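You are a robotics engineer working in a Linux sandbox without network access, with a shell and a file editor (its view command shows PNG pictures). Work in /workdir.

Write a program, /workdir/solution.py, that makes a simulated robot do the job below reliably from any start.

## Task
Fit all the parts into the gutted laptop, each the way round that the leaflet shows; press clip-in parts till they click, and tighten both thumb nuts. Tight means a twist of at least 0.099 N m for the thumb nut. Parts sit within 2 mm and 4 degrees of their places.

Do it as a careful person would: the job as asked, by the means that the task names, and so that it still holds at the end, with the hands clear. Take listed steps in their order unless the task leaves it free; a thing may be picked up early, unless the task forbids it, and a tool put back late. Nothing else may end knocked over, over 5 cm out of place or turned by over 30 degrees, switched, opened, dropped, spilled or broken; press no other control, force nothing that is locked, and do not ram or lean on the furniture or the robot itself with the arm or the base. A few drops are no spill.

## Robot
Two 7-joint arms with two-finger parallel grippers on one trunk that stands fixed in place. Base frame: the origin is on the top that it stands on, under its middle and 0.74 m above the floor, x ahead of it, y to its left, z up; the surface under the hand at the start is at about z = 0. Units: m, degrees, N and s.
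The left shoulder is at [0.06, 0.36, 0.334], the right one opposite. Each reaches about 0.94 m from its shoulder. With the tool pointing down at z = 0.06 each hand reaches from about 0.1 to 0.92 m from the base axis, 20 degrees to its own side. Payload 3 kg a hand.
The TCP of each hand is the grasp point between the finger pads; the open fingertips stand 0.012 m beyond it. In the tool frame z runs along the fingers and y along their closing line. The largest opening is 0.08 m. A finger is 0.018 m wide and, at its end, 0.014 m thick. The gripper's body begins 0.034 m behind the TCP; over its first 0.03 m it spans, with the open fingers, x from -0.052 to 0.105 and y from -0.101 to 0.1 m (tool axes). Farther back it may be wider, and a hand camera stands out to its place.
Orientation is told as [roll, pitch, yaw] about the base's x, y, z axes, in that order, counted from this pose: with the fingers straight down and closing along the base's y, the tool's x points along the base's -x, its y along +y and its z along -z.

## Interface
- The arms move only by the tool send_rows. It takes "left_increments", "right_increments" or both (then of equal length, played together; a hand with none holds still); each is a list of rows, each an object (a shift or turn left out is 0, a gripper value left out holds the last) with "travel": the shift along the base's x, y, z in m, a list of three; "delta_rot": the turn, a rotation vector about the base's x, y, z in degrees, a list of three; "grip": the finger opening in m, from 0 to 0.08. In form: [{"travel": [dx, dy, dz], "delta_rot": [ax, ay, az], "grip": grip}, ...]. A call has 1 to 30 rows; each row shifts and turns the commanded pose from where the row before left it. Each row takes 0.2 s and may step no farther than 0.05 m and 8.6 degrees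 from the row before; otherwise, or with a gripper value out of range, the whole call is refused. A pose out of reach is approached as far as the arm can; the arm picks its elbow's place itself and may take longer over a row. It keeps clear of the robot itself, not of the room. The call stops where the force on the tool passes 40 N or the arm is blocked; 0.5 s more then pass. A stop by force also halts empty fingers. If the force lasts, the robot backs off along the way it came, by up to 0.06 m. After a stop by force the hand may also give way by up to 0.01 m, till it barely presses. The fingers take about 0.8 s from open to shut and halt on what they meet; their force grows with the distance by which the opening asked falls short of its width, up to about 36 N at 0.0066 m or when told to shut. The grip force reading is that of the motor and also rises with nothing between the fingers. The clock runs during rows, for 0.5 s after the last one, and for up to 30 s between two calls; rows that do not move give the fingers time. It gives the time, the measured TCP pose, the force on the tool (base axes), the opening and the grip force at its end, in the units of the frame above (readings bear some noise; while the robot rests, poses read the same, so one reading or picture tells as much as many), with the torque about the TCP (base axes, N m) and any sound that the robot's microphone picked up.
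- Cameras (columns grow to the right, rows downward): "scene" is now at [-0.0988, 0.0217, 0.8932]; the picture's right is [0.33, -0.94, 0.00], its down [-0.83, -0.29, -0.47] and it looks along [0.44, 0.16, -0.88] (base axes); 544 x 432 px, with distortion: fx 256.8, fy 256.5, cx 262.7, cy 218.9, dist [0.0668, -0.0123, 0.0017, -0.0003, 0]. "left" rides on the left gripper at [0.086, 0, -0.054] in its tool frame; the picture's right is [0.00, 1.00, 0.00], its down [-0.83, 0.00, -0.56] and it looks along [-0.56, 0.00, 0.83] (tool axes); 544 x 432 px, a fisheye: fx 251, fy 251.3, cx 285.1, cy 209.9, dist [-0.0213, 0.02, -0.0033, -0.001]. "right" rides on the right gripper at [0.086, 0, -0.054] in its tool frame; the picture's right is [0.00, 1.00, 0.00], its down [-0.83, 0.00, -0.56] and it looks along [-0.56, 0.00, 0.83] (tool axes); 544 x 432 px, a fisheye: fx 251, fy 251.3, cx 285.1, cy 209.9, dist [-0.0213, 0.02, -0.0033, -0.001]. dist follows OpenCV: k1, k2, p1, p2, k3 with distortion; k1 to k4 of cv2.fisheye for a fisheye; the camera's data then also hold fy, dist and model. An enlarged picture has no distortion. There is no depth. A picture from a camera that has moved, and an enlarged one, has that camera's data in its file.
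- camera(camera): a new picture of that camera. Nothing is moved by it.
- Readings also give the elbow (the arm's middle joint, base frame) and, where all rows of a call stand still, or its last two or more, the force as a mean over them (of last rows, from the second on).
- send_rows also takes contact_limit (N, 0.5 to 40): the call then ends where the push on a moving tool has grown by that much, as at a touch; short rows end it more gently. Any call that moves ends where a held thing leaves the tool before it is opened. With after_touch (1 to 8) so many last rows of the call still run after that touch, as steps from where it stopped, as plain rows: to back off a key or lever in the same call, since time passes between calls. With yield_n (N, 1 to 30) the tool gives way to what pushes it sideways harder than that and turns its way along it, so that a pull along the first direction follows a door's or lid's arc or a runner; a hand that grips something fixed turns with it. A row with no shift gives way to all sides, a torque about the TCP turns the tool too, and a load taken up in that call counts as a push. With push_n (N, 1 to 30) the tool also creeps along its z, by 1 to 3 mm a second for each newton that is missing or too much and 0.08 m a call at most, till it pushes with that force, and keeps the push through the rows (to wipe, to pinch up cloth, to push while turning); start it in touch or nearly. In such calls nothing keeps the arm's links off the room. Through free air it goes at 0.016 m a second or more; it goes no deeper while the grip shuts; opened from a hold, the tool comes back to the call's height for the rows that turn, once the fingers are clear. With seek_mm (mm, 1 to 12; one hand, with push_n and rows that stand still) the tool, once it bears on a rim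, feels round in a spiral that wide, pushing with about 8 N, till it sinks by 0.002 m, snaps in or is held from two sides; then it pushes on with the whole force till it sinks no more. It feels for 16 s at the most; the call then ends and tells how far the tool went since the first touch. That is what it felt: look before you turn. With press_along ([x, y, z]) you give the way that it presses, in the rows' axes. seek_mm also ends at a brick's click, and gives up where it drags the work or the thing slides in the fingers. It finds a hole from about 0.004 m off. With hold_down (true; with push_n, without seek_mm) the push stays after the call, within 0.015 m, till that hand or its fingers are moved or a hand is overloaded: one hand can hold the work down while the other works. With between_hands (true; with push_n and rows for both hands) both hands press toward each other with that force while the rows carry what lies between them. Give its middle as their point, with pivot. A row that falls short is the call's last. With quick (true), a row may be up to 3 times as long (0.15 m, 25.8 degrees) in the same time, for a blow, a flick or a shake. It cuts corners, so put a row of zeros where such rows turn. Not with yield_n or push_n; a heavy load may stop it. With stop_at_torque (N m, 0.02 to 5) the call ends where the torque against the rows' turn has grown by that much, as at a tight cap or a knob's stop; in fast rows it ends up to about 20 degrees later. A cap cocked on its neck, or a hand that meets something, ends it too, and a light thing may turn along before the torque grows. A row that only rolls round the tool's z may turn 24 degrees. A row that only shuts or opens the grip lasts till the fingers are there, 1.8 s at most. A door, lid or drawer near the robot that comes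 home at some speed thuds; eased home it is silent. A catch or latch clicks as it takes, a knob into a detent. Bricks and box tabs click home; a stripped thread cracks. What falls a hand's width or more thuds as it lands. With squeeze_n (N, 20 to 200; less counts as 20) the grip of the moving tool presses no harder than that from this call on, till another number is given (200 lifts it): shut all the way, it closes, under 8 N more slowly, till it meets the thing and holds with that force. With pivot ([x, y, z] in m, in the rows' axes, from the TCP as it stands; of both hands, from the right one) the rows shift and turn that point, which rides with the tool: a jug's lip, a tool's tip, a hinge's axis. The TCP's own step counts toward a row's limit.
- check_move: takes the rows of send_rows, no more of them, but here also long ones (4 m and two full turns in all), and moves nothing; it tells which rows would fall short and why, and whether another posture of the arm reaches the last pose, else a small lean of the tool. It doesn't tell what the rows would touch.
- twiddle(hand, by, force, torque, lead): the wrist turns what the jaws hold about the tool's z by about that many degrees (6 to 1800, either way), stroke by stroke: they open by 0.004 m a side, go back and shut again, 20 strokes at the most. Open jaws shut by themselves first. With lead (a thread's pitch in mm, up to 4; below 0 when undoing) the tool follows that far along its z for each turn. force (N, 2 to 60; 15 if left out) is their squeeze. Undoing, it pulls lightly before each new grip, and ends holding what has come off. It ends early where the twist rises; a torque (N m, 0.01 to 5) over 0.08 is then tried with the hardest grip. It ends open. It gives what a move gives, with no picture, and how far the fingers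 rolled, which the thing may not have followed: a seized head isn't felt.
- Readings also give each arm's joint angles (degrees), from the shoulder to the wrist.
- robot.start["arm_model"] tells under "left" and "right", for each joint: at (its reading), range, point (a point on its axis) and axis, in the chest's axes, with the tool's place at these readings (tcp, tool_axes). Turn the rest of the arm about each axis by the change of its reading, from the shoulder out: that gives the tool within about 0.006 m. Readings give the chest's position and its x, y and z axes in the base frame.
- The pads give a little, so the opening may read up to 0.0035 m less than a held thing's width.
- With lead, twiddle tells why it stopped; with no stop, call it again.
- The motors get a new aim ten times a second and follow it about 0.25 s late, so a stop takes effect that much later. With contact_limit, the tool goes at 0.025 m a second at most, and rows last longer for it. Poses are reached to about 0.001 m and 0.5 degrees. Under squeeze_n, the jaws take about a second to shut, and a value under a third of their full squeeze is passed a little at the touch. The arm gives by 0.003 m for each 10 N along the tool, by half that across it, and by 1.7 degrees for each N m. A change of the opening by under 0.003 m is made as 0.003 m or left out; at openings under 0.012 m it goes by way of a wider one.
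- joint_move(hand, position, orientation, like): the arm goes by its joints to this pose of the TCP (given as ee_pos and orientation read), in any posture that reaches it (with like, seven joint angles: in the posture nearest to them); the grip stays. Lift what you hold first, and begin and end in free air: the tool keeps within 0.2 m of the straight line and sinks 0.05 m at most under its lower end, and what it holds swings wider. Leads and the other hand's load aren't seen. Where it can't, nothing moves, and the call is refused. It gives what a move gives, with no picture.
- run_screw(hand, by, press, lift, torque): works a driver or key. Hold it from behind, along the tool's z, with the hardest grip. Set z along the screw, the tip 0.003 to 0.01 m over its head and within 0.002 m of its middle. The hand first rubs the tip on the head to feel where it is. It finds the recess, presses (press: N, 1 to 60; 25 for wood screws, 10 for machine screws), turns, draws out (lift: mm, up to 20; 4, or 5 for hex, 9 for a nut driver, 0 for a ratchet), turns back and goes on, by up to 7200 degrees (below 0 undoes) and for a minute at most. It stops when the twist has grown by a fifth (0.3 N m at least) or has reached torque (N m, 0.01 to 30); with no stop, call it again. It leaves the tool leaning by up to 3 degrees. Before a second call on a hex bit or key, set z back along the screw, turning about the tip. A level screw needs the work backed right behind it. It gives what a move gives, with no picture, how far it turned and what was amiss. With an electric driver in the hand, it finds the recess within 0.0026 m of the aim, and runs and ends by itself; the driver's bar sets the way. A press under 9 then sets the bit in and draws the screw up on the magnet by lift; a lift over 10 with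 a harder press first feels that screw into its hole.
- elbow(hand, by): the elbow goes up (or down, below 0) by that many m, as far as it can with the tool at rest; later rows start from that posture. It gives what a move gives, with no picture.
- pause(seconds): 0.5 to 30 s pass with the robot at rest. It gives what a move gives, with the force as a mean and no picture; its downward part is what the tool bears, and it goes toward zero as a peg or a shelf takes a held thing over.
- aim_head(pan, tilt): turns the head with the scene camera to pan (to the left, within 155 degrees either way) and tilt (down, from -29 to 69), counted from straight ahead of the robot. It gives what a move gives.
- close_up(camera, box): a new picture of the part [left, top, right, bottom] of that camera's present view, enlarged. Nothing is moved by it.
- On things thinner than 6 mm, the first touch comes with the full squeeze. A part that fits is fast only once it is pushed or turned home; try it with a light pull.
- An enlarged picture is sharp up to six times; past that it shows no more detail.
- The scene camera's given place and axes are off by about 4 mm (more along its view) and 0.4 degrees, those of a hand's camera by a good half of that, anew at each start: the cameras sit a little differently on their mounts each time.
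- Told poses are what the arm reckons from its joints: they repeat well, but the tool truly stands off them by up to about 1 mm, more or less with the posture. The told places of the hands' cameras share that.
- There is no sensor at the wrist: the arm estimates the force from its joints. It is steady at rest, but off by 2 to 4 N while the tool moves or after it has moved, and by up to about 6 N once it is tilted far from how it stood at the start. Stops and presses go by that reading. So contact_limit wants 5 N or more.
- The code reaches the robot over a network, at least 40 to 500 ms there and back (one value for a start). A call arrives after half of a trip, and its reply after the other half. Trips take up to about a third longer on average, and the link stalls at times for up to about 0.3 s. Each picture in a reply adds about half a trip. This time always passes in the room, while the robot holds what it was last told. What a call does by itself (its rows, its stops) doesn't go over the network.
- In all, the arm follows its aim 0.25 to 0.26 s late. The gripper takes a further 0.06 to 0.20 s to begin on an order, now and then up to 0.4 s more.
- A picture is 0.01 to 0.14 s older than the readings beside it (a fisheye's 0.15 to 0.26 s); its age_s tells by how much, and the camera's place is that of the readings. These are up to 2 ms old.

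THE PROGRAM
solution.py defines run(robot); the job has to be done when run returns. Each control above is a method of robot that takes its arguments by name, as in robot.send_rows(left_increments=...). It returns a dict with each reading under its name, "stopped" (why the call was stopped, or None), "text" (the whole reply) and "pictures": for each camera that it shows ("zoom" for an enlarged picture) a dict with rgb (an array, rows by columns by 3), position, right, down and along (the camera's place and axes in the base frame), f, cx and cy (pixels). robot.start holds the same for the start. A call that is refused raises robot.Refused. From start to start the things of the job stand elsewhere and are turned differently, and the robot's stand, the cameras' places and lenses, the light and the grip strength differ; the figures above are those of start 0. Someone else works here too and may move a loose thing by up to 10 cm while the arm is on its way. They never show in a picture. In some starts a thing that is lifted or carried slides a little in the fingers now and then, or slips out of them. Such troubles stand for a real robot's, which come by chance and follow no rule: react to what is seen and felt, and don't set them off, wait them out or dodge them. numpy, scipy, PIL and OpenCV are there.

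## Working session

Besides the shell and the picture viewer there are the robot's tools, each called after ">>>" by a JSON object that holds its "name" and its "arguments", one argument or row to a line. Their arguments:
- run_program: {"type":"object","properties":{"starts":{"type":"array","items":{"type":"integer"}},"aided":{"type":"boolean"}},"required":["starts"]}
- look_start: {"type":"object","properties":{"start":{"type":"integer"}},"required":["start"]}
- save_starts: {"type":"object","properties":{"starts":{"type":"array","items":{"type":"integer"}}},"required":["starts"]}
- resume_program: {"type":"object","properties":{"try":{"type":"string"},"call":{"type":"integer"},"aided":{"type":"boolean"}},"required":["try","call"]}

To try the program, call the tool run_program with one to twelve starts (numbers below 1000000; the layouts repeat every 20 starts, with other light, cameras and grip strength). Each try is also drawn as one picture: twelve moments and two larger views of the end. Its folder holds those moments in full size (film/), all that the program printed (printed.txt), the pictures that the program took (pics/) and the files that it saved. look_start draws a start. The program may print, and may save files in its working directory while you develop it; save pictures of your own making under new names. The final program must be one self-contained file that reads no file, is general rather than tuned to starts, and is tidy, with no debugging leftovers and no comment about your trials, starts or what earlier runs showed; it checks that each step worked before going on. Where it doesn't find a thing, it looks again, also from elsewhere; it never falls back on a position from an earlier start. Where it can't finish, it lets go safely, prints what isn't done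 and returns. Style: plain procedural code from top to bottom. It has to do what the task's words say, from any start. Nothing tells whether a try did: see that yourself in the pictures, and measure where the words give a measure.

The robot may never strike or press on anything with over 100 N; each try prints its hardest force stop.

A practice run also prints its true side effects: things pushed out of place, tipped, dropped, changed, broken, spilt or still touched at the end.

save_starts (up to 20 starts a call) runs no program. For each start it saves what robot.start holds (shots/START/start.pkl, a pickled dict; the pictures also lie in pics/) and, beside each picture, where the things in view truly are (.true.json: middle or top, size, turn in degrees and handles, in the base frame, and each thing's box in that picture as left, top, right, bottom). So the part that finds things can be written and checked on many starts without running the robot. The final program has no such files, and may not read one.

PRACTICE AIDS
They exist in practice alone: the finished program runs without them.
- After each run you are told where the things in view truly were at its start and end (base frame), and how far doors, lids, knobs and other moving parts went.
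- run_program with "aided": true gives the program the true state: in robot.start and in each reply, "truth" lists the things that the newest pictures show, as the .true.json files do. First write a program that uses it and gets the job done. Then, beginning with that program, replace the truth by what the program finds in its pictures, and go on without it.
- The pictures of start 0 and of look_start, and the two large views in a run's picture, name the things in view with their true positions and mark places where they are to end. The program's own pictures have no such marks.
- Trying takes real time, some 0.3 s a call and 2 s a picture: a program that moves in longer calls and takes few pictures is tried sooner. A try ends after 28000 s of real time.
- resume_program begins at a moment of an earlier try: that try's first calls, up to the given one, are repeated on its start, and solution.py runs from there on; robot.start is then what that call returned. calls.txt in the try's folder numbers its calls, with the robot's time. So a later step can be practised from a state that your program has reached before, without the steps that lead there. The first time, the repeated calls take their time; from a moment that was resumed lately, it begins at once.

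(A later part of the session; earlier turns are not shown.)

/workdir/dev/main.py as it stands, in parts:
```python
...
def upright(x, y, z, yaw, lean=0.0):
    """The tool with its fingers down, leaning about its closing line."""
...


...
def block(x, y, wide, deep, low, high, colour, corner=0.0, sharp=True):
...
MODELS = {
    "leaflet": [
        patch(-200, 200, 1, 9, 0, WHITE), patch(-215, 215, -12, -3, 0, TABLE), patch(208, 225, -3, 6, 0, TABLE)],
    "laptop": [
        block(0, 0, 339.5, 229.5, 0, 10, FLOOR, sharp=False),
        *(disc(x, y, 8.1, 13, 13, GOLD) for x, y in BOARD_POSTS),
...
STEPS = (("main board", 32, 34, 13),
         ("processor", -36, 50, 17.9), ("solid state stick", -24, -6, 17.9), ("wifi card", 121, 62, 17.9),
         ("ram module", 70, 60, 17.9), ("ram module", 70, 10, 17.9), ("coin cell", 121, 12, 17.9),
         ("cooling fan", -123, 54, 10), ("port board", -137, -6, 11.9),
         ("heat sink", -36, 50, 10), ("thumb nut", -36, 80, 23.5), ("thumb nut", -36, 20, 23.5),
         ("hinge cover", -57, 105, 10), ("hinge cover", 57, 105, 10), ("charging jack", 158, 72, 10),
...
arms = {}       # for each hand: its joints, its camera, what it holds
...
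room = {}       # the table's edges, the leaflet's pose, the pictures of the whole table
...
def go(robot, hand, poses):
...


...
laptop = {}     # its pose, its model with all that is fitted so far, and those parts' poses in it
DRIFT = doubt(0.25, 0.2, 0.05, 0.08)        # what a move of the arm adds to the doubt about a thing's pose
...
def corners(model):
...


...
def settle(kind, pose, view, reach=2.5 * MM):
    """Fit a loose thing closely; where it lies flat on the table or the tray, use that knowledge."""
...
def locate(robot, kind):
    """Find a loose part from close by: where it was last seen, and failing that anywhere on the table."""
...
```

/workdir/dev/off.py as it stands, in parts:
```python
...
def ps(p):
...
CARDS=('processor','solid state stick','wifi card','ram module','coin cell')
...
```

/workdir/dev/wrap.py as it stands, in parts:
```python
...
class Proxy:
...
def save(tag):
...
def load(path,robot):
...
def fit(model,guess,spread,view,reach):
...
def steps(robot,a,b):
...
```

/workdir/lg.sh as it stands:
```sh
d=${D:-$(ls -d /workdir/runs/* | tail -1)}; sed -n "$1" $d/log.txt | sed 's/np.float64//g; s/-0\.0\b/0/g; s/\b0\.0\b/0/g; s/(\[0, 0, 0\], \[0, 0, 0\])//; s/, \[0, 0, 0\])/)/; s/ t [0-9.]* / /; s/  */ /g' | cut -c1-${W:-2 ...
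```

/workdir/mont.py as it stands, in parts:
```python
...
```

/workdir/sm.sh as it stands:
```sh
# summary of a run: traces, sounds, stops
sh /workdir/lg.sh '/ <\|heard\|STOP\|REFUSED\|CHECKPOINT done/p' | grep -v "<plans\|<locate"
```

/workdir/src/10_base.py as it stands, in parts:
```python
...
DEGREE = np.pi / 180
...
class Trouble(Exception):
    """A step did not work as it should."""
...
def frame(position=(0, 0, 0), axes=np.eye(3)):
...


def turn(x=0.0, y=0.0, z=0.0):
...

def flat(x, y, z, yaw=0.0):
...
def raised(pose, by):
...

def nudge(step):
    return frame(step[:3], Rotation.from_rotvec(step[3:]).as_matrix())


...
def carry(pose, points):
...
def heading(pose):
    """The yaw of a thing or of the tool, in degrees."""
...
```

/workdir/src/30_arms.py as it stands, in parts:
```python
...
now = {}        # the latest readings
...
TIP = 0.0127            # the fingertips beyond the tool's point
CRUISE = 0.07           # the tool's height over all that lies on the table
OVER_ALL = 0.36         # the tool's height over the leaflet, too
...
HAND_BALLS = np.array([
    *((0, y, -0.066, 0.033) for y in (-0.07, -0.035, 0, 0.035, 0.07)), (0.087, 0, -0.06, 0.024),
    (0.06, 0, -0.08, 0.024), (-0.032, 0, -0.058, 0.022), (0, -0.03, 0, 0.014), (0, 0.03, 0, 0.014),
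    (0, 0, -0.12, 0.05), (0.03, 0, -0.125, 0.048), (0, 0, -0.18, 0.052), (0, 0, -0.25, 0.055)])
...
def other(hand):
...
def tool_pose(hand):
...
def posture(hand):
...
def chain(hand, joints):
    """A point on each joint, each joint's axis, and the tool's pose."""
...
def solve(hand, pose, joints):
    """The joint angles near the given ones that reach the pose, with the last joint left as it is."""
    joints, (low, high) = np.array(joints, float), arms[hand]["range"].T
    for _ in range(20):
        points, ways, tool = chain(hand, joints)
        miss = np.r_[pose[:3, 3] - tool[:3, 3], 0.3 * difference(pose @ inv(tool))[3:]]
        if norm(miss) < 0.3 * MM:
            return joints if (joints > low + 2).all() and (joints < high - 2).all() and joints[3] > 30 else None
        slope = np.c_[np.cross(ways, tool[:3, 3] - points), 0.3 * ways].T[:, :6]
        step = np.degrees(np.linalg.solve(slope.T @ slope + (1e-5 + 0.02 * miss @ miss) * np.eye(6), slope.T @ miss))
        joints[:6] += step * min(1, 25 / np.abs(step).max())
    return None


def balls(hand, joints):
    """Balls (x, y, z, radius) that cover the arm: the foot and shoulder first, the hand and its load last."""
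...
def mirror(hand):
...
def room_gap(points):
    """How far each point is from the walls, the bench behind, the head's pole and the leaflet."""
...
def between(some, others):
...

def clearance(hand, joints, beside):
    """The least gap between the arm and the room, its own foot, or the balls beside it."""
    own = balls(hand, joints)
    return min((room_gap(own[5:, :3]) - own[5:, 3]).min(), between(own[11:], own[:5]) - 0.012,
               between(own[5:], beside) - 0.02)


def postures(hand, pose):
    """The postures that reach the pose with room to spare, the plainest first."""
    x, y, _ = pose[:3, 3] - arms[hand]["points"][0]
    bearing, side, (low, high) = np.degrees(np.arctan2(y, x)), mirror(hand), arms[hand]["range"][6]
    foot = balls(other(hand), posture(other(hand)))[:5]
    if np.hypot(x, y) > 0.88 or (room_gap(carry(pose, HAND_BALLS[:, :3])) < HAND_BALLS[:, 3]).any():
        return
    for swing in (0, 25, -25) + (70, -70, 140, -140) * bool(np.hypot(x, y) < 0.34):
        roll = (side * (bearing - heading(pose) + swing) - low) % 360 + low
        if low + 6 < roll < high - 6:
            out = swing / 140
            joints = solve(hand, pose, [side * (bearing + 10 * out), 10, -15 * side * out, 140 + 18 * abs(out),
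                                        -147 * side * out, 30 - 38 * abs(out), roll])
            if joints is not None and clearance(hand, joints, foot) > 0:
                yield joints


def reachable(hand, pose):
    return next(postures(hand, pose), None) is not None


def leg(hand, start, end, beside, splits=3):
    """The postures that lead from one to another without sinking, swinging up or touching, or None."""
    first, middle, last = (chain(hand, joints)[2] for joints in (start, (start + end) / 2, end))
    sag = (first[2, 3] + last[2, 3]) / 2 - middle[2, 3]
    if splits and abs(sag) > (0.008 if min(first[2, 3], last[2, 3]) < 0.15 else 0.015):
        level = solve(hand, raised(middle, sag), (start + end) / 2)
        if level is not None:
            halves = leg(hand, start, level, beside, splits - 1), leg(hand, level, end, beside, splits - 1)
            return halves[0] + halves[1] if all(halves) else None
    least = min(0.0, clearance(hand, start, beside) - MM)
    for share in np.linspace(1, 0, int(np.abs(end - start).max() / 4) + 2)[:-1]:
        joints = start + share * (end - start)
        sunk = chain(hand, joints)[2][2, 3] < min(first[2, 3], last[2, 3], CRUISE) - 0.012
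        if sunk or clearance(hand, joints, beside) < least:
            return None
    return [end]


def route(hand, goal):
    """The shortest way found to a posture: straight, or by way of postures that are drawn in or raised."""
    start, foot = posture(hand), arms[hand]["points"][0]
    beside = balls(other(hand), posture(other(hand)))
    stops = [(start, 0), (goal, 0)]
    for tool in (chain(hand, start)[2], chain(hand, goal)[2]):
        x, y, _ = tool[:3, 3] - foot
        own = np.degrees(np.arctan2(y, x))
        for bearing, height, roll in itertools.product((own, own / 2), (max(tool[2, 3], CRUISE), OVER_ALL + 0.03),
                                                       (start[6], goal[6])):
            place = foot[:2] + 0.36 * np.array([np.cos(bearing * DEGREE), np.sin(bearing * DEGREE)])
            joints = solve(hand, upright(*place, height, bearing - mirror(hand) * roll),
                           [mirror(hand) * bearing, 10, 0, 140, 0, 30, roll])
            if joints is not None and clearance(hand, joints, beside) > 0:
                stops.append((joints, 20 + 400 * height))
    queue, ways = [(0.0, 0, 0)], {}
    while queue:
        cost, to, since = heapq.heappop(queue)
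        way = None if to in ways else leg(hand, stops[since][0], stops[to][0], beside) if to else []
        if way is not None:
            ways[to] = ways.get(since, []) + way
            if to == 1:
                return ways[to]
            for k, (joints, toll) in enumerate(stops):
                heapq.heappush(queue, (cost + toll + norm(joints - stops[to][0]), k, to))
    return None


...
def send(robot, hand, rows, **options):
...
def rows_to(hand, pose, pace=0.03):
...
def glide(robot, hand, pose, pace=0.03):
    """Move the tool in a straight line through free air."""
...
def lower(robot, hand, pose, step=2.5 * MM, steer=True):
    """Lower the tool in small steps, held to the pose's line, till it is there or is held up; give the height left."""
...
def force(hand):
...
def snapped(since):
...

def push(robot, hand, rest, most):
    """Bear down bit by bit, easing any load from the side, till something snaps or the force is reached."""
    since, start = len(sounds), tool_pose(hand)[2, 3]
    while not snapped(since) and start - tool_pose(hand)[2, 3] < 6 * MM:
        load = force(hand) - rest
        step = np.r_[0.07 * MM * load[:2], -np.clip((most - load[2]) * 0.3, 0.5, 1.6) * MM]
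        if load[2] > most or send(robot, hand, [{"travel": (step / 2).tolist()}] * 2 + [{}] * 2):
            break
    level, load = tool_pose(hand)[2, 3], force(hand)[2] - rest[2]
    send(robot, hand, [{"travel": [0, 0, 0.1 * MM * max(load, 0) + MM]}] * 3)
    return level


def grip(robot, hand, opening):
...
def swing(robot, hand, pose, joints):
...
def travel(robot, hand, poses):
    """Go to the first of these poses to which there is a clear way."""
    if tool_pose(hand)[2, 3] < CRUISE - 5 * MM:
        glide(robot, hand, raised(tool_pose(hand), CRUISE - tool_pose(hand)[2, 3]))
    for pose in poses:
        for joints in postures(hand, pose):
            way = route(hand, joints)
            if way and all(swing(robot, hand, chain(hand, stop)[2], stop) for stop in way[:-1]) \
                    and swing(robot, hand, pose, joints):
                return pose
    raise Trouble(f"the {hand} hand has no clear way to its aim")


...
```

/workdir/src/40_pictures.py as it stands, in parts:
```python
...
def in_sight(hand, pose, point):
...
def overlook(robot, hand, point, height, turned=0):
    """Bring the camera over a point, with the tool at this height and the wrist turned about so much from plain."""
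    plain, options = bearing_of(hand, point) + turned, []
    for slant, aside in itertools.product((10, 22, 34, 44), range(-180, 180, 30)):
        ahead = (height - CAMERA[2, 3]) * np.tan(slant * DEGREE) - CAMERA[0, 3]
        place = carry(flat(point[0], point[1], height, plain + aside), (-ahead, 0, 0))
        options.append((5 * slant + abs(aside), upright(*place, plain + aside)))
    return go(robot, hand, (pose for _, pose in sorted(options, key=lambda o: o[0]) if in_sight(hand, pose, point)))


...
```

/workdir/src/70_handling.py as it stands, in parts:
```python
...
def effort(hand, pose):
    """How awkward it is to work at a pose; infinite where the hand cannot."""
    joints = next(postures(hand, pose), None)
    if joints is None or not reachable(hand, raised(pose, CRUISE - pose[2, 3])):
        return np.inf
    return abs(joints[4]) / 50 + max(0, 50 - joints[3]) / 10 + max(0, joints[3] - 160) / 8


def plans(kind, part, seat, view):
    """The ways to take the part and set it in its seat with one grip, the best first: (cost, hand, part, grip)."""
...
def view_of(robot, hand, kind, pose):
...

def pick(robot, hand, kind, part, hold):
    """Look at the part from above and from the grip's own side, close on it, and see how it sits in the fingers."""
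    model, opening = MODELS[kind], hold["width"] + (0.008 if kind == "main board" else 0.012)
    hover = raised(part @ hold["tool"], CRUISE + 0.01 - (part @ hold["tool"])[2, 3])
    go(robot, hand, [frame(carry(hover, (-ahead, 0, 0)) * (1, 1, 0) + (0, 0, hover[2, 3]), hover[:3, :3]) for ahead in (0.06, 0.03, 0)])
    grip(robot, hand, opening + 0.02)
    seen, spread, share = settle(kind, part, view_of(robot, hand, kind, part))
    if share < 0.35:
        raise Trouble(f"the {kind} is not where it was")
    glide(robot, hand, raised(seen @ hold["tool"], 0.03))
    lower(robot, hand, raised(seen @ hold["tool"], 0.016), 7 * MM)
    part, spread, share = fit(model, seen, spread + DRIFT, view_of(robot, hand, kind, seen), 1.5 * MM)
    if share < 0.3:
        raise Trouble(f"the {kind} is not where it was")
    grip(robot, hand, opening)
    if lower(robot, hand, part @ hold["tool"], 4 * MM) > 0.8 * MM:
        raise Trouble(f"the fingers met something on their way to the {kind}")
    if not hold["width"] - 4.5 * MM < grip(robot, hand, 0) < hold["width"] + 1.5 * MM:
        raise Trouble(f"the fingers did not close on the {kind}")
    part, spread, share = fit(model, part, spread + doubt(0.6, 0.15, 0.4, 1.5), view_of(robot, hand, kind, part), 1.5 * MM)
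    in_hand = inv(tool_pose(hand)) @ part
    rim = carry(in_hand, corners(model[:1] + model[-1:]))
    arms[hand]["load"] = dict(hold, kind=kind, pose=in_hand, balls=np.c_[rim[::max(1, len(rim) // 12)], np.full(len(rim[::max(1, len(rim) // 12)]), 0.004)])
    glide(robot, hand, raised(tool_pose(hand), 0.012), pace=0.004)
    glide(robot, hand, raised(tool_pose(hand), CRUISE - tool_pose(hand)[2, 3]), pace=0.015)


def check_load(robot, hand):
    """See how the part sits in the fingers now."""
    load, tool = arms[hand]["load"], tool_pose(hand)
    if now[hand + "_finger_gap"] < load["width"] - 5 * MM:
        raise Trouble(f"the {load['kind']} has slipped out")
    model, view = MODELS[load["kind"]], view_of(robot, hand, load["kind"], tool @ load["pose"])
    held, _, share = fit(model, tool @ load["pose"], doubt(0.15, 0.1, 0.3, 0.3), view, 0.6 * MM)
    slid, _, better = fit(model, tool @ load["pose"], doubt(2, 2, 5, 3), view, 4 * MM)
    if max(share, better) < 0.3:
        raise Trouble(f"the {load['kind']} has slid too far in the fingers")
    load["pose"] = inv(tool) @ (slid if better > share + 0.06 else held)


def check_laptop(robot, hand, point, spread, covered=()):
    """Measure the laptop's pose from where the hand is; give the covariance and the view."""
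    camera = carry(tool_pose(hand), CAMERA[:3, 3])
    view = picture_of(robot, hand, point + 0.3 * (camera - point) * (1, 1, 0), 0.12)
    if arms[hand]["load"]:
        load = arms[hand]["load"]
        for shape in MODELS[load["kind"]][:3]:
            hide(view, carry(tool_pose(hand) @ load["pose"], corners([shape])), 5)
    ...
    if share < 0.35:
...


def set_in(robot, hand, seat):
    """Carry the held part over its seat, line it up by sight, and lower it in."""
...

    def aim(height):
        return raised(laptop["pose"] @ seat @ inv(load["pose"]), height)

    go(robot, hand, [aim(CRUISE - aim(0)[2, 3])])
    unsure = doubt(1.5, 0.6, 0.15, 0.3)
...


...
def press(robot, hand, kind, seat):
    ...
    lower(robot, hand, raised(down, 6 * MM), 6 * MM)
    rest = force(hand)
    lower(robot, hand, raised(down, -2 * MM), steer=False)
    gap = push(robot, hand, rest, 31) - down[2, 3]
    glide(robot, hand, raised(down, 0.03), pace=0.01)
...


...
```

View /workdir/runs/027_start0/film.png

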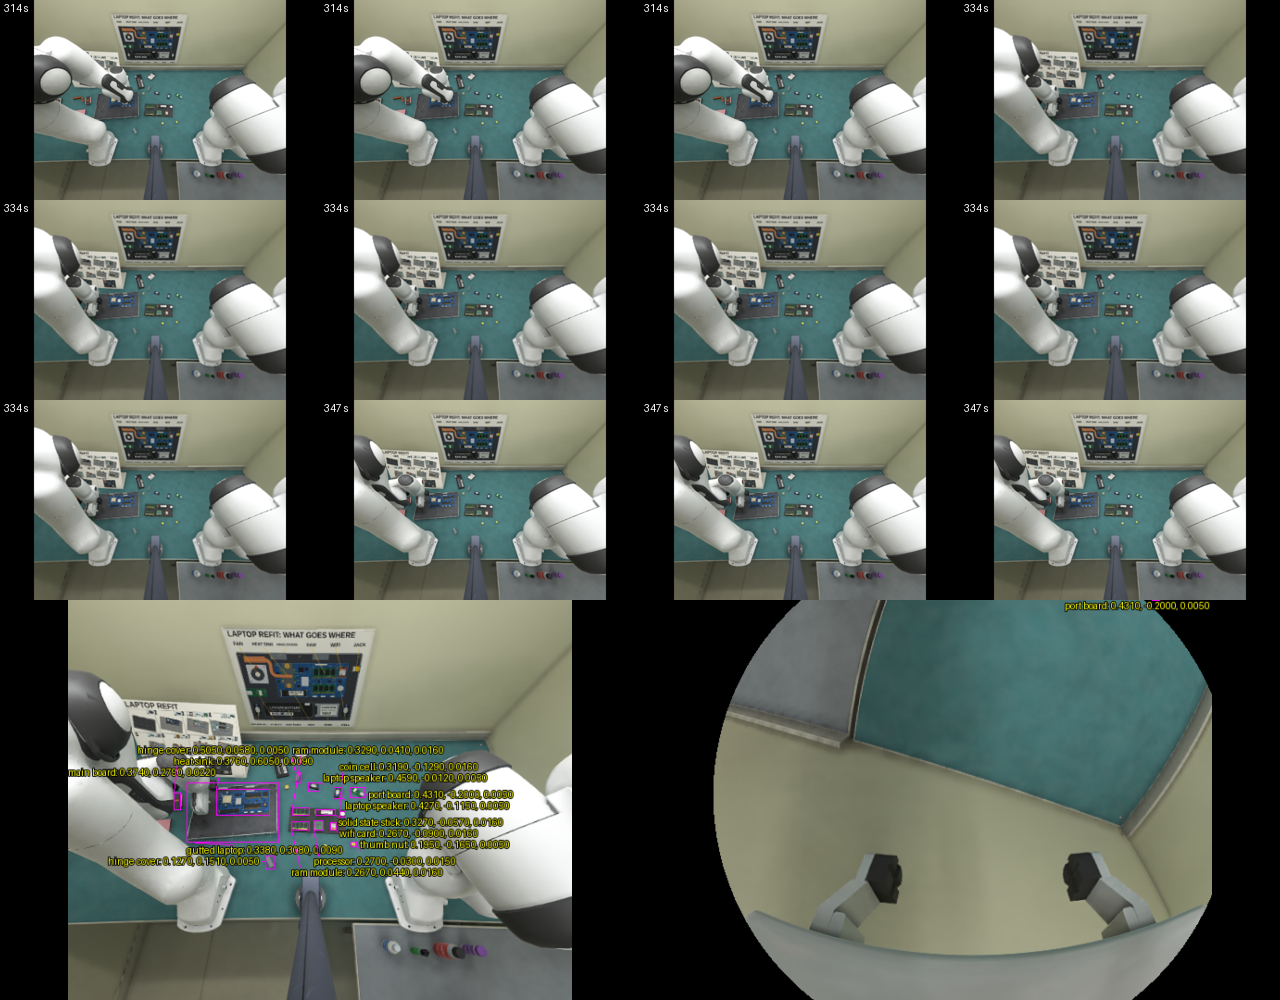

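```bash
cd /workdir; cat > solution.py <<'E'
import sys; sys.path.insert(0,'/workdir/dev')
from wrap import *
def run(robot):
    robot=Proxy(robot); load('/workdir/runs/023_start0/ck_done0.pkl',robot)
    MM=m.MM
    def sw(h,p,q):
        try: return 'ok' if m.swing(robot,h,p,q) else 'REFUSED'
        except m.Trouble as e: return 'BLOCKED %s'%m.posture(h)
    for h,bs in (('left',(15,70)),('right',(0,60))):
      base=m.arms[h]['points'][0]; side=m.mirror(h)
      for b in bs:
        P=lambda r,z,yaw,lean=0: m.upright(base[0]+r*np.cos(b*m.DEGREE),base[1]+r*np.sin(b*m.DEGREE),z,yaw,lean)
        yaw=b+180
        for r in (0.28,0.24,0.2,0.17,0.14):
            try: m.go(robot,h,[P(0.36,0.12,b+90)])
            except m.Trouble as e: print('back',e,m.posture(h)); m.go(robot,h,[P(0.4,0.2,b+90)])
            p=P(r,0.07,yaw)
            for s in (140,):
                q=m.solve(h,p,[side*(b+10),10,-15*side,158,-147*side,-8,side*(b-yaw+s)])
                if q is None: print(h,b,r,s,'none'); continue
                res=sw(h,p,q); print(h,b,r,s,q.round(),res,m.posture(h) if res=='ok' else '')
                if res=='ok':
                    st=m.send(robot,h,m.rows_to(h,P(r,0.05,yaw),0.005)+[{}]); print('   down',m.posture(h),'err %.1f'%(1e3*m.norm(m.tool_pose(h)[:3,3]-P(r,0.05,yaw)[:3,3])),st or '')
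                    m.send(robot,h,m.rows_to(h,p,0.01)+[{}])
      b=-40 if h=='left' else 40
      for lean,rs in ((0,(0.78,0.795,0.805,0.815)),(-15,(0.82,0.84,0.855,0.865)),(-28,(0.86,0.88,0.895))):
        for r in rs:
            m.go(robot,h,[P(0.66,0.1,b)]); p=P(r,0.07,b,lean)
            q=m.solve(h,p,[side*b,60,0,60,0,60,0])
            if q is None: print(h,'far',lean,r,'none'); continue
            res=sw(h,p,q); print(h,'far',lean,r,q.round(),res)
            if res!='ok':
                st=m.send(robot,h,m.rows_to(h,p,0.02)+[{}]); print('   rows',m.posture(h),'err %.1f'%(1e3*m.norm(m.tool_pose(h)[:3,3]-p[:3,3])),st or '')
E
```

```text
(no output)
```

>>> {"name": "resume_program", "arguments": {
  "try": "023_start0",
  "call": 169
}}

```text
start 0: the program ran to its end; ended at 610 s after 117 calls; force stops 16, the hardest at 87 N; side effects: none; picture: runs/028_start0/film.png
truly, at the start (base frame, m): gutted laptop middle [0.338, 0.308, 0.009], turned -85.0 degrees; main board middle [0.189, 0.72, 0.018], turned 116.0 degrees; heat sink middle [0.376, 0.605, 0.009], turned -77.0 degrees; cooling fan middle [0.371, 0.789, 0.005], turned -166.0 degrees; port board middle [0.431, -0.2, 0.005], turned 54.0 degrees; laptop speaker middle [0.427, -0.115, 0.005], turned -104.0 degrees; laptop speaker middle [0.459, -0.012, 0.005], turned -17.0 degrees; processor middle [0.27, -0.03, 0.015], turned -93.0 degrees; ram module middle [0.267, 0.044, 0.016], turned -93.0 degrees; ram module middle [0.329, 0.041, 0.016], turned -93.0 degrees; solid state stick middle [0.327, -0.057, 0.016], turned -93.0 degrees; wifi card middle [0.267, -0.09, 0.016], turned -93.0 degrees; coin cell middle [0.319, -0.129, 0.016], turned -93.0 degrees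; thumb nut middle [0.195, -0.165, 0.005], turned 28.0 degrees; charging jack middle [0.451, 0.104, 0.006], turned 8.0 degrees; hinge cover middle [0.127, 0.151, 0.005], turned -150.0 degrees
truly, at the end (base frame, m): gutted laptop middle [0.338, 0.308, 0.009], turned -85.0 degrees; main board middle [0.374, 0.279, 0.022], turned -85.0 degrees; heat sink middle [0.376, 0.605, 0.009], turned -77.0 degrees; cooling fan middle [0.371, 0.789, 0.005], turned -166.0 degrees; port board middle [0.431, -0.2, 0.005], turned 54.0 degrees; laptop speaker middle [0.427, -0.115, 0.005], turned -104.0 degrees; laptop speaker middle [0.459, -0.012, 0.005], turned -17.0 degrees; processor middle [0.27, -0.03, 0.015], turned -93.0 degrees; ram module middle [0.267, 0.044, 0.016], turned -93.0 degrees; ram module middle [0.329, 0.041, 0.016], turned -93.0 degrees; solid state stick middle [0.327, -0.057, 0.016], turned -93.0 degrees; wifi card middle [0.267, -0.09, 0.016], turned -93.0 degrees; coin cell middle [0.319, -0.129, 0.016], turned -93.0 degrees; thumb nut middle [0.187, -0.262, 0.005], turned 33.0 degrees; charging jack middle [0.451, 0.104, 0.006], turned 8.0 degrees; hinge cover middle [0.127, 0.151, 0.005], turned -150.0 degrees
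.6  -40. ]
   down [  12.3   11.8  -27.   163.4 -139.6   -8.   -54.7] err 0.7 
right 0 0.17 140 [  38.    6.  -50.  167. -152.  -10.  -40.] ok [  37.4    6.3  -49.5  167.1 -152.3  -10.   -39.3]
   down [   3.4    8.2  -22.1  169.3 -138.    -4.3  -60.5] err 0.7 
right 0 0.14 140 none
right 60 0.28 140 [  89.   19.  -38.  148. -146.  -20.  -40.] ok [  88.6   18.4  -37.6  148.2 -145.8  -20.3  -40.2]
   down [  83.    21.3  -32.4  148.  -141.5  -17.9  -44.8] err 0.3 
right 60 0.24 140 [  89.   14.  -39.  155. -148.  -16.  -40.] ok [  89.1   13.7  -38.8  155.3 -148.   -16.4  -39.8]
   down [  78.4   16.3  -29.8  155.7 -141.5  -13.   -48. ] err 0.5 
right 60 0.2 140 [  92.    9.  -43.  162. -150.  -13.  -40.] ok [  94.4    9.5  -46.3  162.7 -147.2  -12.6  -43.7]
   down [  74.    11.5  -29.6  164.1 -136.5   -8.   -58.3] err 0.5 
right 60 0.17 140 [  98.    6.  -50.  167. -152.  -10.  -40.] ok [ 100.1    6.1  -53.5  167.6 -150.2  -10.   -42.7]
   down [  59.7    7.7  -19.8  170.1 -135.3   -3.7  -64.7] err 0.9 
right 60 0.14 140 none
right far 0 0.78 [40. 63. -0. 57.  0. 59.  0.] ok
right far 0 0.795 [40. 69. -0. 46.  0. 64.  0.] ok
right far 0 0.805 none
right far 0 0.815 none
right far -15 0.82 [40. 64. -0. 62.  0. 40.  0.] BLOCKED [39.7 60.7  0.5 65.3 -0.6 41.9  0.7]
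   rows [40.5 61.  -0.5 65.7 -1.  39.   2.7] err 10.5 stopped in row 2 (right hand): the force on the tool passed its limit at 40 N (the readings are from after the stop); the commanded pose is now the measured one
right far -15 0.84 [40. 71. -0. 48.  0. 46.  0.] BLOCKED [39.4 61.3  1.1 62.6 -1.3 46.4  1.2]
   rows [39.9 61.8  0.5 62.1 -1.2 44.8  3.1] err 32.5 stopped in row 2 (right hand): the force on the tool passed its limit at 40 N (the readings are from after the stop); the commanded pose is now the measured one
right far -15 0.855 none
right far -15 0.865 none
right far -28 0.86 [40. 69. -0. 56.  0. 26.  0.] BLOCKED [39.9 59.   0.3 70.7 -2.7 30.7  3.2]
   rows [40.4 60.  -0.1 69.6 -2.3 29.5  5.1] err 41.4 stopped in row 2 (right hand): the force on the tool passed its limit at 40 N (the readings are from after the stop); the commanded pose is now the measured one
right far -28 0.88 [40. 79. -0. 38.  0. 35.  0.] BLOCKED [39.4 59.1  0.7 67.4 -1.  39.8  1.2]
   rows [39.8 59.5  0.4 67.3 -1.  38.   2.4] err 70.9 stopped in row 2 (right hand): the force on the tool passed its limit at 40 N (the readings are from after the stop); the commanded pose is now the measured one
right far -28 0.895 none
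```

```bash
cd /workdir; grep -v "^   down.*err 0\.[0-9] $" runs/028_start0/printed.txt | cut -c1-170 | head -48
```

```text
left 15 0.28 140 [-44.  18.  38. 148. 146. -20.  40.] ok [-45.2  18.7  39.4 148.3 144.6 -20.6  41. ]
left 15 0.24 140 [-45.  14.  39. 155. 148. -16.  40.] ok [-47.9  14.2  43.8 156.1 143.6 -16.6  45.3]
left 15 0.2 140 [-47.   9.  43. 162. 150. -13.  40.] ok [-50.    9.6  47.3 162.8 146.5 -12.8  44.7]
   down [-29.8  11.6  30.6 164.2 135.5  -8.2  59.5] err 1.1 
left 15 0.17 140 [-53.   6.  50. 167. 152. -10.  40.] ok [-54.1   6.2  52.1 167.4 150.7 -10.1  41.9]
left 15 0.14 140 none
left 70 0.28 140 [-99.  18.  38. 148. 146. -20.  40.] ok [-101.8   19.    40.9  148.5  143.7  -20.7   42.1]
left 70 0.24 140 [-100.   14.   39.  155.  148.  -16.   40.] ok [-99.9  13.9  40.3 155.6 146.2 -16.5  42.3]
left 70 0.2 140 [-102.    9.   43.  162.  150.  -13.   40.] ok [-102.     9.3   43.8  162.6  148.1  -12.6   42.6]
left 70 0.17 140 [-108.    6.   50.  167.  152.  -10.   40.] ok [-107.4    6.2   50.2  167.4  151.3   -9.9   40.8]
left 70 0.14 140 none
left far 0 0.78 [40. 63. -0. 57.  0. 59.  0.] ok
left far 0 0.795 [40. 69. -0. 46.  0. 64.  0.] ok
left far 0 0.805 none
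left far 0 0.815 none
left far -15 0.82 [40. 64. -0. 62.  0. 40.  0.] BLOCKED [39.8 60.5  0.2 65.9 -0.6 41.   0.9]
   rows [40.6 61.1 -0.5 65.7 -0.6 38.3  3. ] err 9.1 stopped in row 2 (left hand): the force on the tool passed its limit at 40 N (the readings are from after the stop); 
left far -15 0.84 [40. 71. -0. 48.  0. 46.  0.] BLOCKED [39.3 60.8  1.  63.3 -1.2 46.2  1. ]
   rows [39.7 61.7  0.8 62.5 -0.9 44.6  2.4] err 32.9 stopped in row 2 (left hand): the force on the tool passed its limit at 78 N (the readings are from after the stop);
left far -15 0.855 none
left far -15 0.865 none
left far -28 0.86 [40. 69. -0. 56.  0. 26.  0.] BLOCKED [39.7 59.1  0.6 70.4 -2.4 31.2  2.8]
   rows [40.3 60.   0.1 69.3 -2.1 30.8  4.6] err 43.4 stopped in row 2 (left hand): the force on the tool passed its limit at 40 N (the readings are from after the stop);
left far -28 0.88 [40. 79. -0. 39.  0. 35.  0.] BLOCKED [39.3 58.9  0.9 67.8 -1.  39.1  1. ]
   rows [40.7 59.6 -0.6 67.8 -1.6 35.4  4.2] err 66.8 stopped in row 2 (left hand): the force on the tool passed its limit at 44 N (the readings are from after the stop);
left far -28 0.895 none
right 0 0.28 140 [  29.   19.  -38.  148. -146.  -20.  -40.] ok [  31.4   19.   -40.7  148.5 -143.4  -20.7  -42.4]
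right 0 0.24 140 [  29.   14.  -39.  155. -148.  -16.  -40.] ok [  32.3   13.8  -42.8  156.1 -144.7  -16.3  -43.6]
right 0 0.2 140 [  32.    9.  -43.  162. -150.  -13.  -40.] ok [  32.4    9.2  -43.4  162.3 -149.8  -12.6  -40. ]
right 0 0.17 140 [  38.    6.  -50.  167. -152.  -10.  -40.] ok [  37.4    6.3  -49.5  167.1 -152.3  -10.   -39.3]
right 0 0.14 140 none
right 60 0.28 140 [  89.   19.  -38.  148. -146.  -20.  -40.] ok [  88.6   18.4  -37.6  148.2 -145.8  -20.3  -40.2]
right 60 0.24 140 [  89.   14.  -39.  155. -148.  -16.  -40.] ok [  89.1   13.7  -38.8  155.3 -148.   -16.4  -39.8]
right 60 0.2 140 [  92.    9.  -43.  162. -150.  -13.  -40.] ok [  94.4    9.5  -46.3  162.7 -147.2  -12.6  -43.7]
right 60 0.17 140 [  98.    6.  -50.  167. -152.  -10.  -40.] ok [ 100.1    6.1  -53.5  167.6 -150.2  -10.   -42.7]
right 60 0.14 140 none
right far 0 0.78 [40. 63. -0. 57.  0. 59.  0.] ok
right far 0 0.795 [40. 69. -0. 46.  0. 64.  0.] ok
right far 0 0.805 none
right far 0 0.815 none
right far -15 0.82 [40. 64. -0. 62.  0. 40.  0.] BLOCKED [39.7 60.7  0.5 65.3 -0.6 41.9  0.7]
   rows [40.5 61.  -0.5 65.7 -1.  39.   2.7] err 10.5 stopped in row 2 (right hand): the force on the tool passed its limit at 40 N (the readings are from after the stop)
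right far -15 0.84 [40. 71. -0. 48.  0. 46.  0.] BLOCKED [39.4 61.3  1.1 62.6 -1.3 46.4  1.2]
   rows [39.9 61.8  0.5 62.1 -1.2 44.8  3.1] err 32.5 stopped in row 2 (right hand): the force on the tool passed its limit at 40 N (the readings are from after the stop)
right far -15 0.855 none
right far -15 0.865 none
right far -28 0.86 [40. 69. -0. 56.  0. 26.  0.] BLOCKED [39.9 59.   0.3 70.7 -2.7 30.7  3.2]
   rows [40.4 60.  -0.1 69.6 -2.3 29.5  5.1] err 41.4 stopped in row 2 (right hand): the force on the tool passed its limit at 40 N (the readings are from after the stop)
```

```bash
cd /workdir; python - <<'E'
p='src/30_arms.py'; s=open(p).read()
s=s.replace("and joints[3] > 30 else None","and joints[3] > 45 else None")
old=s[s.index('def clearance('):s.index('def reachable(')]
new='''def clearance(hand, joints, beside):
    """The least gap between the arm and the room, its own foot and shoulder, or the balls beside it."""
    own = balls(hand, joints)
    fold = 175 - joints[3] - 20 * max(0, np.sin(mirror(hand) * joints[4] * DEGREE))
    return min((room_gap(own[5:, :3]) - own[5:, 3]).min(), between(own[11:], own[:5]) - 0.012,
               between(own[5:], beside) - 0.02, 0.005 * fold)


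def postures(hand, pose, swings=PLAIN + FLIPPED):
    """The postures that reach the pose with room to spare, the plainest first."""
    x, y, _ = pose[:3, 3] - arms[hand]["points"][0]
    bearing, side, (low, high) = np.degrees(np.arctan2(y, x)), mirror(hand), arms[hand]["range"][6]
    foot = balls(other(hand), posture(other(hand)))[:5]
    if np.hypot(x, y) > 0.9 or (room_gap(carry(pose, HAND_BALLS[:, :3])) < HAND_BALLS[:, 3]).any():
        return
    for swing in swings:
        roll, out = (side * (bearing - heading(pose) + swing) - low) % 360 + low, swing / 140
        if low + 8 < roll < high - 8 and (swing in PLAIN or np.hypot(x, y) < 0.32):
            joints = solve(hand, pose, [side * (bearing + 10 * out), 10, -15 * side * out, 140 + 18 * abs(out),
                                        -147 * side * out, 30 - 38 * abs(out), roll])
            if joints is not None and clearance(hand, joints, foot) > 0:
                yield joints


'''
s=s.replace(old,new)
s=s.replace("SLACK = ","PLAIN, FLIPPED = (0, 20, -20), (140, 152, 120)      # how far the wrist swings round the tool; flipped, it gets nearer\nSLACK = ")
old=s[s.index('    least = min(0.0, clearance'):s.index('def route(')]
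new='''    least = min(0.0, clearance(hand, start, beside) - MM)
    lowest = min(0.04, underside(hand, start), underside(hand, end)) - 3 * MM
    for share in np.linspace(1, 0, int(np.abs(end - start).max() / 4) + 2)[:-1]:
        joints = start + share * (end - start)
        if underside(hand, joints) < lowest or clearance(hand, joints, beside) < least:
            return None
    return [end]


'''
s=s.replace(old,new)
s=s.replace('''def leg(hand''','''def underside(hand, joints):
    own = balls(hand, joints)[11:]
    return (own[:, 2] - own[:, 3]).min()


def leg(hand''')
s=s.replace('''    if splits and abs(sag) >''','''    if splits and abs(end[4] - start[4]) < 60 and abs(sag) >''')
s=s.replace('''        for bearing, height, roll in itertools.product((own, own / 2), (max(tool[2, 3], CRUISE), OVER_ALL + 0.03),
                                                       (start[6], goal[6])):''','''        heights = {max(tool[2, 3], CRUISE), max(tool[2, 3], 0.14), OVER_ALL + 0.03}
        for bearing, height, roll in itertools.product((own, own / 2), heights, (start[6], goal[6])):''')
old=s[s.index('    for pose in poses:\n        for joints in postures'):s.index('    raise Trouble(f"the {hand} hand has no clear way')]
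new='''    for swings, pose in itertools.product((PLAIN, FLIPPED), poses):
        for joints in postures(hand, pose, swings):
            way = route(hand, joints)
            if way and all(swing(robot, hand, chain(hand, stop)[2], stop) for stop in way[:-1]) \\
                    and swing(robot, hand, pose, joints):
                return pose
'''
s=s.replace(old,new)
s=s.replace("while not snapped(since) and start","while not snapped(since) and start")
s=s.replace('''def push(robot, hand, rest, most):
    """Bear down bit by bit, easing any load from the side, till something snaps or the force is reached."""
    since, start = len(sounds), tool_pose(hand)[2, 3]
''','''def push(robot, hand, rest, most, since):
    """Bear down bit by bit, easing any load from the side, till something has snapped or the force is reached."""
    start = tool_pose(hand)[2, 3]
''')
open(p,'w').write(s)

p='src/70_handling.py'; s=open(p).read()
old=s[s.index('def pick('):s.index('def check_laptop(')]
new='''def pick(robot, hand, kind, part, hold):
    """Look at the part from above and from the grip's own side, close on it, and lift it."""
    model, opening = MODELS[kind], hold["width"] + (0.008 if kind == "main board" else 0.012)
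    hover = at_height(part @ hold["tool"], CRUISE + 0.01)
    go(robot, hand, [at_height(hover @ frame((-ahead, 0, 0)), hover[2, 3]) for ahead in (0.06, 0.03, 0)])
    grip(robot, hand, opening + 0.02)
    part, spread, share = settle(kind, part, view_of(robot, hand, kind, part))
    if share < 0.35:
        raise Trouble(f"the {kind} is not where it was")
    travel(robot, hand, [at_height(part @ hold["tool"], CRUISE)])
    glide(robot, hand, raised(part @ hold["tool"], 0.026), pace=0.015)
    lower(robot, hand, raised(part @ hold["tool"], 0.016), 10 * MM)
    part, spread, share = fit(model, part, spread + DRIFT, view_of(robot, hand, kind, part), 1.5 * MM)
    if share < 0.3:
        raise Trouble(f"the {kind} is not where it was")
    grip(robot, hand, opening)
    if lower(robot, hand, part @ hold["tool"], 4 * MM) > 0.8 * MM:
        raise Trouble(f"the fingers met something on their way to the {kind}")
    grip(robot, hand, hold["width"] + 1.5 * MM)
    grip(robot, hand, hold["width"] - 2 * MM)
    if not hold["width"] - 4.5 * MM < grip(robot, hand, 0) < hold["width"] + 1.5 * MM:
        raise Trouble(f"the fingers did not close on the {kind}")
    in_hand = inv(tool_pose(hand)) @ part
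    rim = carry(in_hand, corners(model))
    rim = rim[np.argmax(rim @ np.array(list(itertools.product((-1, 1), repeat=3))).T, axis=0)]
    arms[hand]["load"] = dict(hold, kind=kind, taken=in_hand, pose=in_hand, balls=np.c_[rim, np.full(8, 4 * MM)])
    glide(robot, hand, raised(tool_pose(hand), 0.012), pace=0.004)
    glide(robot, hand, at_height(tool_pose(hand), CRUISE), pace=0.015)
    check_load(robot, hand)


def play(in_hand, *sigmas):
    """The covariance of a held part's pose, from millimetres and degrees along the tool's axes at the fingertips."""
    back, arm = in_hand[:3, :3].T, np.cross(np.eye(3), in_hand[:3, 3] - (0, 0, TIP))
    change = np.block([[back, -back @ arm], [0 * back, back]]) * np.multiply(sigmas, [MM] * 3 + [DEGREE] * 3)
    return change @ change.T


def check_load(robot, hand):
    """See how the part sits in the fingers: as it was taken, shifted by their closing, or slid."""
    load, tool = arms[hand]["load"], tool_pose(hand)
    if now[hand + "_finger_gap"] < load["width"] - 5 * MM:
        raise Trouble(f"the {load['kind']} has slipped out")
    view, tried = view_of(robot, hand, load["kind"], tool @ load["taken"]), []
    for sigmas, reach in (((0.15, 0.3, 0.15, 0.5, 0.3, 0.4), 0.7), ((0.2, 0.8, 0.4, 3, 0.5, 1.5), 2), ((3, 0.8, 3, 3, 8, 1.5), 4)):
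        pose, _, share = fit(MODELS[load["kind"]], tool @ load["taken"], play(load["taken"], *sigmas), view, reach * MM)
        tried.append((share - 0.05 * len(tried), len(tried), inv(tool) @ pose))
    share, changed, load["pose"] = max(tried, key=lambda t: t[0])
    if share < 0.25:
        raise Trouble(f"the {load['kind']} has slid too far in the fingers")
    if changed:
        load["taken"] = load["pose"]


'''
s=s.replace(old,new)
s=s.replace('''        return raised(laptop["pose"] @ seat @ inv(load["pose"]), height)
''','''        tool = laptop["pose"] @ seat @ inv(load["pose"])
        askew = np.degrees(np.arcsin(tool[2, 1])) * (load["kind"] in CARDS)
        return raised(tool @ frame((0, 0, TIP), turn(x=askew)) @ frame((0, 0, -TIP)), height)
''')
s=s.replace("[aim(CRUISE - aim(0)[2, 3])]","[at_height(aim(0), CRUISE)]")
s=s.replace("raised(pose, CRUISE - pose[2, 3])","at_height(pose, CRUISE)")
s=s.replace("    rest = force(hand)\n","    rest, since = force(hand), len(sounds)\n").replace("push(robot, hand, rest, 31)","push(robot, hand, rest, 31, since)")
open(p,'w').write(s)
p='src/10_base.py'; s=open(p).read()
s=s.replace('''def nudge(''','''def at_height(pose, height):
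    return raised(pose, height - pose[2, 3])


def nudge(''')
open(p,'w').write(s)
p='src/30_arms.py'; s=open(p).read()
s=s.replace("raised(tool_pose(hand), CRUISE - tool_pose(hand)[2, 3])","at_height(tool_pose(hand), CRUISE)")
open(p,'w').write(s)
p='src/40_pictures.py'; s=open(p).read()
s=s.replace("(pose for _, pose in sorted(options, key=lambda o: o[0]) if in_sight(hand, pose, point))","[pose for _, pose in sorted(options, key=lambda o: o[0]) if in_sight(hand, pose, point)]")
open(p,'w').write(s)
E
sh build.sh; cd dev; python - <<'E'
from off import *
t=upright(0,0,0,30)@frame(axes=turn(x=4)); a=np.degrees(np.arcsin(t[2,1])); print(a,(t@frame(axes=turn(x=a)))[2,1])
E
cat > ../solution.py <<'E'
import sys; sys.path.insert(0,'/workdir/dev')
from wrap import *
def run(robot):
    robot=Proxy(robot); load('/workdir/runs/025_start0/ck_done7.pkl',robot)
    steps(robot,8,10)
    kind,x,y,z=m.STEPS[10]; seat=m.flat(x*m.MM,y*m.MM,z*m.MM)
    part,view=m.locate(robot,kind)
    _,hand,part,hold=m.plans(kind,part,m.laptop['pose']@seat,view)[0]
    m.pick(robot,hand,kind,part,hold); save('picked10')
    m.set_in(robot,hand,m.raised(seat,0.004)); save('in10')
E
```

```text
-4.0 -4.827362312359145e-18
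```

>>> {"name": "resume_program", "arguments": {
  "try": "025_start0",
  "call": 639
}}

```text
start 0: the program crashed; ended at 1048 s after 28 calls; force stops 0; side effects: lap ports is still touched; picture: runs/029_start0/film.png
truly, at the start (base frame, m): gutted laptop middle [0.338, 0.308, 0.009], turned -85.0 degrees; main board middle [0.189, 0.72, 0.018], turned 116.0 degrees; heat sink middle [0.376, 0.605, 0.009], turned -77.0 degrees; cooling fan middle [0.371, 0.789, 0.005], turned -166.0 degrees; port board middle [0.431, -0.2, 0.005], turned 54.0 degrees; laptop speaker middle [0.427, -0.115, 0.005], turned -104.0 degrees; laptop speaker middle [0.459, -0.012, 0.005], turned -17.0 degrees; processor middle [0.27, -0.03, 0.015], turned -93.0 degrees; ram module middle [0.267, 0.044, 0.016], turned -93.0 degrees; ram module middle [0.329, 0.041, 0.016], turned -93.0 degrees; solid state stick middle [0.327, -0.057, 0.016], turned -93.0 degrees; wifi card middle [0.267, -0.09, 0.016], turned -93.0 degrees; coin cell middle [0.319, -0.129, 0.016], turned -93.0 degrees; thumb nut middle [0.195, -0.165, 0.005], turned 28.0 degrees; charging jack middle [0.451, 0.104, 0.006], turned 8.0 degrees; hinge cover middle [0.127, 0.151, 0.005], turned -150.0 degrees
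truly, at the end (base frame, m): gutted laptop middle [0.339, 0.308, 0.009], turned -85.0 degrees; main board middle [0.375, 0.279, 0.022], turned -85.0 degrees; heat sink middle [0.376, 0.605, 0.009], turned -77.0 degrees; cooling fan middle [0.382, 0.435, 0.015], turned -85.0 degrees; port board middle [0.377, 0.181, 0.06], turned 81.0 degrees; laptop speaker middle [0.427, -0.115, 0.005], turned -104.0 degrees; laptop speaker middle [0.459, -0.012, 0.005], turned -17.0 degrees; processor middle [0.386, 0.348, 0.019], turned -86.0 degrees; ram module middle [0.355, 0.239, 0.02], turned -85.0 degrees; ram module middle [0.404, 0.243, 0.02], turned -85.0 degrees; solid state stick middle [0.331, 0.332, 0.02], turned -85.0 degrees; wifi card middle [0.41, 0.192, 0.02], turned -86.0 degrees; thumb nut middle [0.195, -0.165, 0.005], turned 28.0 degrees; charging jack middle [0.451, 0.104, 0.006], turned 8.0 degrees; hinge cover middle [0.127, 0.151, 0.005], turned -150.0 degrees; hinge cover middle [0.505, 0.058, 0.005], turned -15.0 degrees
Traceback (most recent call last):
  File "solution.py", line 5, in run
    steps(robot,8,10)
    ~~~~~^^^^^^^^^^^^
  File "/workdir/dev/wrap.py", line 72, in steps
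    m.set_in(robot,hand,seat); save('in%d'%n)
    ~~~~~~~~^^^^^^^^^^^^^^^^^
  File "/workdir/dev/wrap.py", line 45, in g
    try: r=f(*a,**k)
           ~^^^^^^^^
  File "/workdir/dev/main.py", line 1123, in set_in
    go(robot, hand, [at_height(aim(0), CRUISE)])
    ~~^^^^^^^^^^^^^^^^^^^^^^^^^^^^^^^^^^^^^^^^^^
  File "/workdir/dev/main.py", line 531, in go
    return travel(robot, hand, poses)
  File "/workdir/dev/main.py", line 516, in travel
    raise Trouble(f"the {hand} hand has no clear way to its aim")
main.Trouble: the left hand has no clear way to its aim
```

```bash
cd /workdir; sh sm.sh
```

```text
 663 210 <pick 9.7s (-0.39 -0.74 -0.19 | -0.22 0.38 0.15)
 665 212 joint_move REFUSED it found no way there; nothing moved {'hand': 'left', 'position': [0.3209901926165185, 0.43304939994475106, 0.07], 'orientation': [0.12766398658173403, -0.7061144821605096, 94.7556728373016], 'like': [-
 666 212 joint_move REFUSED it found no way there; nothing moved {'hand': 'left', 'position': [0.3209901926165185, 0.43304939994475106, 0.07], 'orientation': [0.12766398658173403, -0.7061144821605096, 94.7556728373016], 'like': [-
 667 212 joint_move REFUSED it found no way there; nothing moved {'hand': 'left', 'position': [0.3209901926165185, 0.43304939994475106, 0.07], 'orientation': [0.12766398658173403, -0.7061144821605096, 94.7556728373016], 'like': [-
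 667 212 <set_in TROUBLE the left hand has no clear way to its aim
```

```bash
cd /workdir; W=420 sh lg.sh '/^ 66[2-7]/p' | grep -v fit; tail -3 runs/029_start0/calls.txt; cd dev; python - <<'E'
from off import *
r,a,n,l,c=pickle.load(open('/workdir/runs/029_start0/ck_picked8.pkl','rb')); room.update(r); arms.update(a); now.update(n)
h='left'; p=upright(0.321,0.433,0.07,94.75); print(posture(h))
for q in postures(h,p):
    w=route(h,q); print(q.round(),[x.round() for x in w])
    a,b=w[-2],w[-1]
    for s in np.linspace(0,1,9): t=chain(h,a+s*(b-a))[2]; print('   ',ps(t))
E
```

```text
 662 210 send l ([0, 0, 42.2]) (436.9 -190.3 70.9) [-0.2, -0.2, -126.2] F [2.3, 0.5, -3.2] gap 0.0168 gf 36.1 
 663 210 picture 3 left [ 0.434 -0.194 0.058] 0.05053981343517147
 663 210 <pick 9.7s (-0.39 -0.74 -0.19 | -0.22 0.38 0.15)
 663 210 CHECKPOINT picked8 call 663
 664 212 join l 0 (378.2 192.3 70.9) [0.2, 0, -98.7] F [1.8, -1.0, -0.8] gap 0.0168 gf 36.2 
 665 212 joint_move REFUSED it found no way there; nothing moved {'hand': 'left', 'position': [0.3209901926165185, 0.43304939994475106, 0.07], 'orientation': [0.12766398658173403, -0.7061144821605096, 94.7556728373016], 'like': [-41.8039776014144, 16.969222005560407, 35.601451900998356, 149.74631506877137, 146.74052503783744, -19.401315882315554, -60.88503005867847]}
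 666 212 joint_move REFUSED it found no way there; nothing moved {'hand': 'left', 'position': [0.3209901926165185, 0.43304939994475106, 0.07], 'orientation': [0.12766398658173403, -0.7061144821605096, 94.7556728373016], 'like': [-32.66465453082279, 15.918765070649766, 23.949441987448967, 148.30340509176867, 157.0359598913302, -18.531578717907063, -72.88503005867847]}
 667 212 joint_move REFUSED it found no way there; nothing moved {'hand': 'left', 'position': [0.3209901926165185, 0.43304939994475106, 0.07], 'orientation': [0.12766398658173403, -0.7061144821605096, 94.7556728373016], 'like': [-57.168233175760164, 20.679478389622613, 54.3195085279012, 153.1553677880224, 128.77004002395478, -22.525759142774028, -40.88503005867847]}
 667 212 <set_in TROUBLE the left hand has no clear way to its aim
662 1043.3 s send_rows
663 1043.6 s close_up
664 1047.0 s joint_move
[ 55.5  40.9   0.1  99.1   0.3  40.2 -70.9]
[-45.  17.  38. 150. 146. -19. -61.] [array([ 28.,   7.,  -0., 162.,   0.,  11., -71.]), array([-45.,  17.,  38., 150., 146., -19., -61.])]
    (378.51 192.02 70.36 | 180.00 -0.00 81.29)
    (415.15 223.64 74.14 | 178.34 5.02 104.89)
    (442.31 268.19 76.79 | 178.30 9.38 128.84)
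    (454.14 320.51 77.48 | 179.62 12.43 153.28)
    (447.75 372.74 75.88 | -178.30 13.62 178.10)
    (424.34 416.04 72.48 | -176.33 12.70 -157.05)
    (389.30 442.71 68.71 | -175.46 9.75 -132.58)
    (351.42 448.28 66.89 | -176.50 5.26 -108.68)
    (321.00 433.00 70.00 | -180.00 0.00 -85.25)
[-36.  16.  27. 148. 156. -19. -73.] [array([ 28.,   7.,  -0., 162.,   0.,  11., -71.]), array([-36.,  16.,  27., 148., 156., -19., -73.])]
    (378.51 192.02 70.36 | 180.00 -0.00 81.29)
    (418.16 226.78 75.63 | 178.10 5.16 104.93)
    (446.50 275.63 79.52 | 177.75 9.68 128.88)
    (457.19 332.11 80.99 | 178.76 12.91 153.29)
    (447.73 386.88 79.59 | -179.39 14.30 178.10)
    (420.59 429.98 75.83 | -177.48 13.52 -157.04)
    (383.11 453.45 71.22 | -176.44 10.58 -132.55)
    (346.01 453.74 68.26 | -177.10 5.87 -108.66)
    (320.95 433.17 70.04 | 180.00 0.03 -85.26)
[-60.  21.  56. 153. 128. -23. -41.] [array([ 28.,   7.,  -0., 162.,   0.,  11., -71.]), array([-60.,  21.,  56., 153., 128., -23., -41.])]
    (378.51 192.02 70.36 | 180.00 -0.00 81.29)
    (408.83 219.69 69.96 | 178.82 4.65 104.84)
    (432.26 258.10 69.11 | 179.26 8.57 128.82)
    (443.92 303.84 67.47 | -179.07 11.14 153.30)
    (440.77 351.23 65.07 | -176.85 11.92 178.12)
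    (422.60 393.42 62.52 | -175.01 10.77 -157.07)
    (392.37 423.78 61.11 | -174.49 7.95 -132.63)
    (355.95 437.53 62.78 | -176.01 4.07 -108.71)
    (321.01 433.00 70.01 | -180.00 0.00 -85.25)
```

```bash
cd /workdir; cat > solution.py <<'E'
import sys; sys.path.insert(0,'/workdir/dev')
from wrap import *
def run(robot):
    robot=Proxy(robot); load('/workdir/runs/029_start0/ck_picked8.pkl',robot)
    h='left'; base=m.arms[h]['points'][0]
    P=lambda r,b,z,yaw: m.upright(base[0]+r*np.cos(b*m.DEGREE),base[1]+r*np.sin(b*m.DEGREE),z,yaw)
    for b in (-28,-10,15):
        for zs in (0.07,0.13):
            for zg in (0.07,0.1,0.13):
                s=P(0.36,b,zs,b-70)
                if m.norm(m.tool_pose(h)[:3,3]-s[:3,3])>0.005:
                    try: m.travel(robot,h,[s])
                    except m.Trouble as e:
                        print('no way back',b,zs); m.travel(robot,h,[P(0.36,15,0.15,-55)]); m.travel(robot,h,[s])
                p=m.upright(0.321,0.433,zg,94.75); q=next(m.postures(h,p))
                print(b,zs,zg,m.swing(robot,h,p,q),m.posture(h))
E
```

```text
(no output)
```

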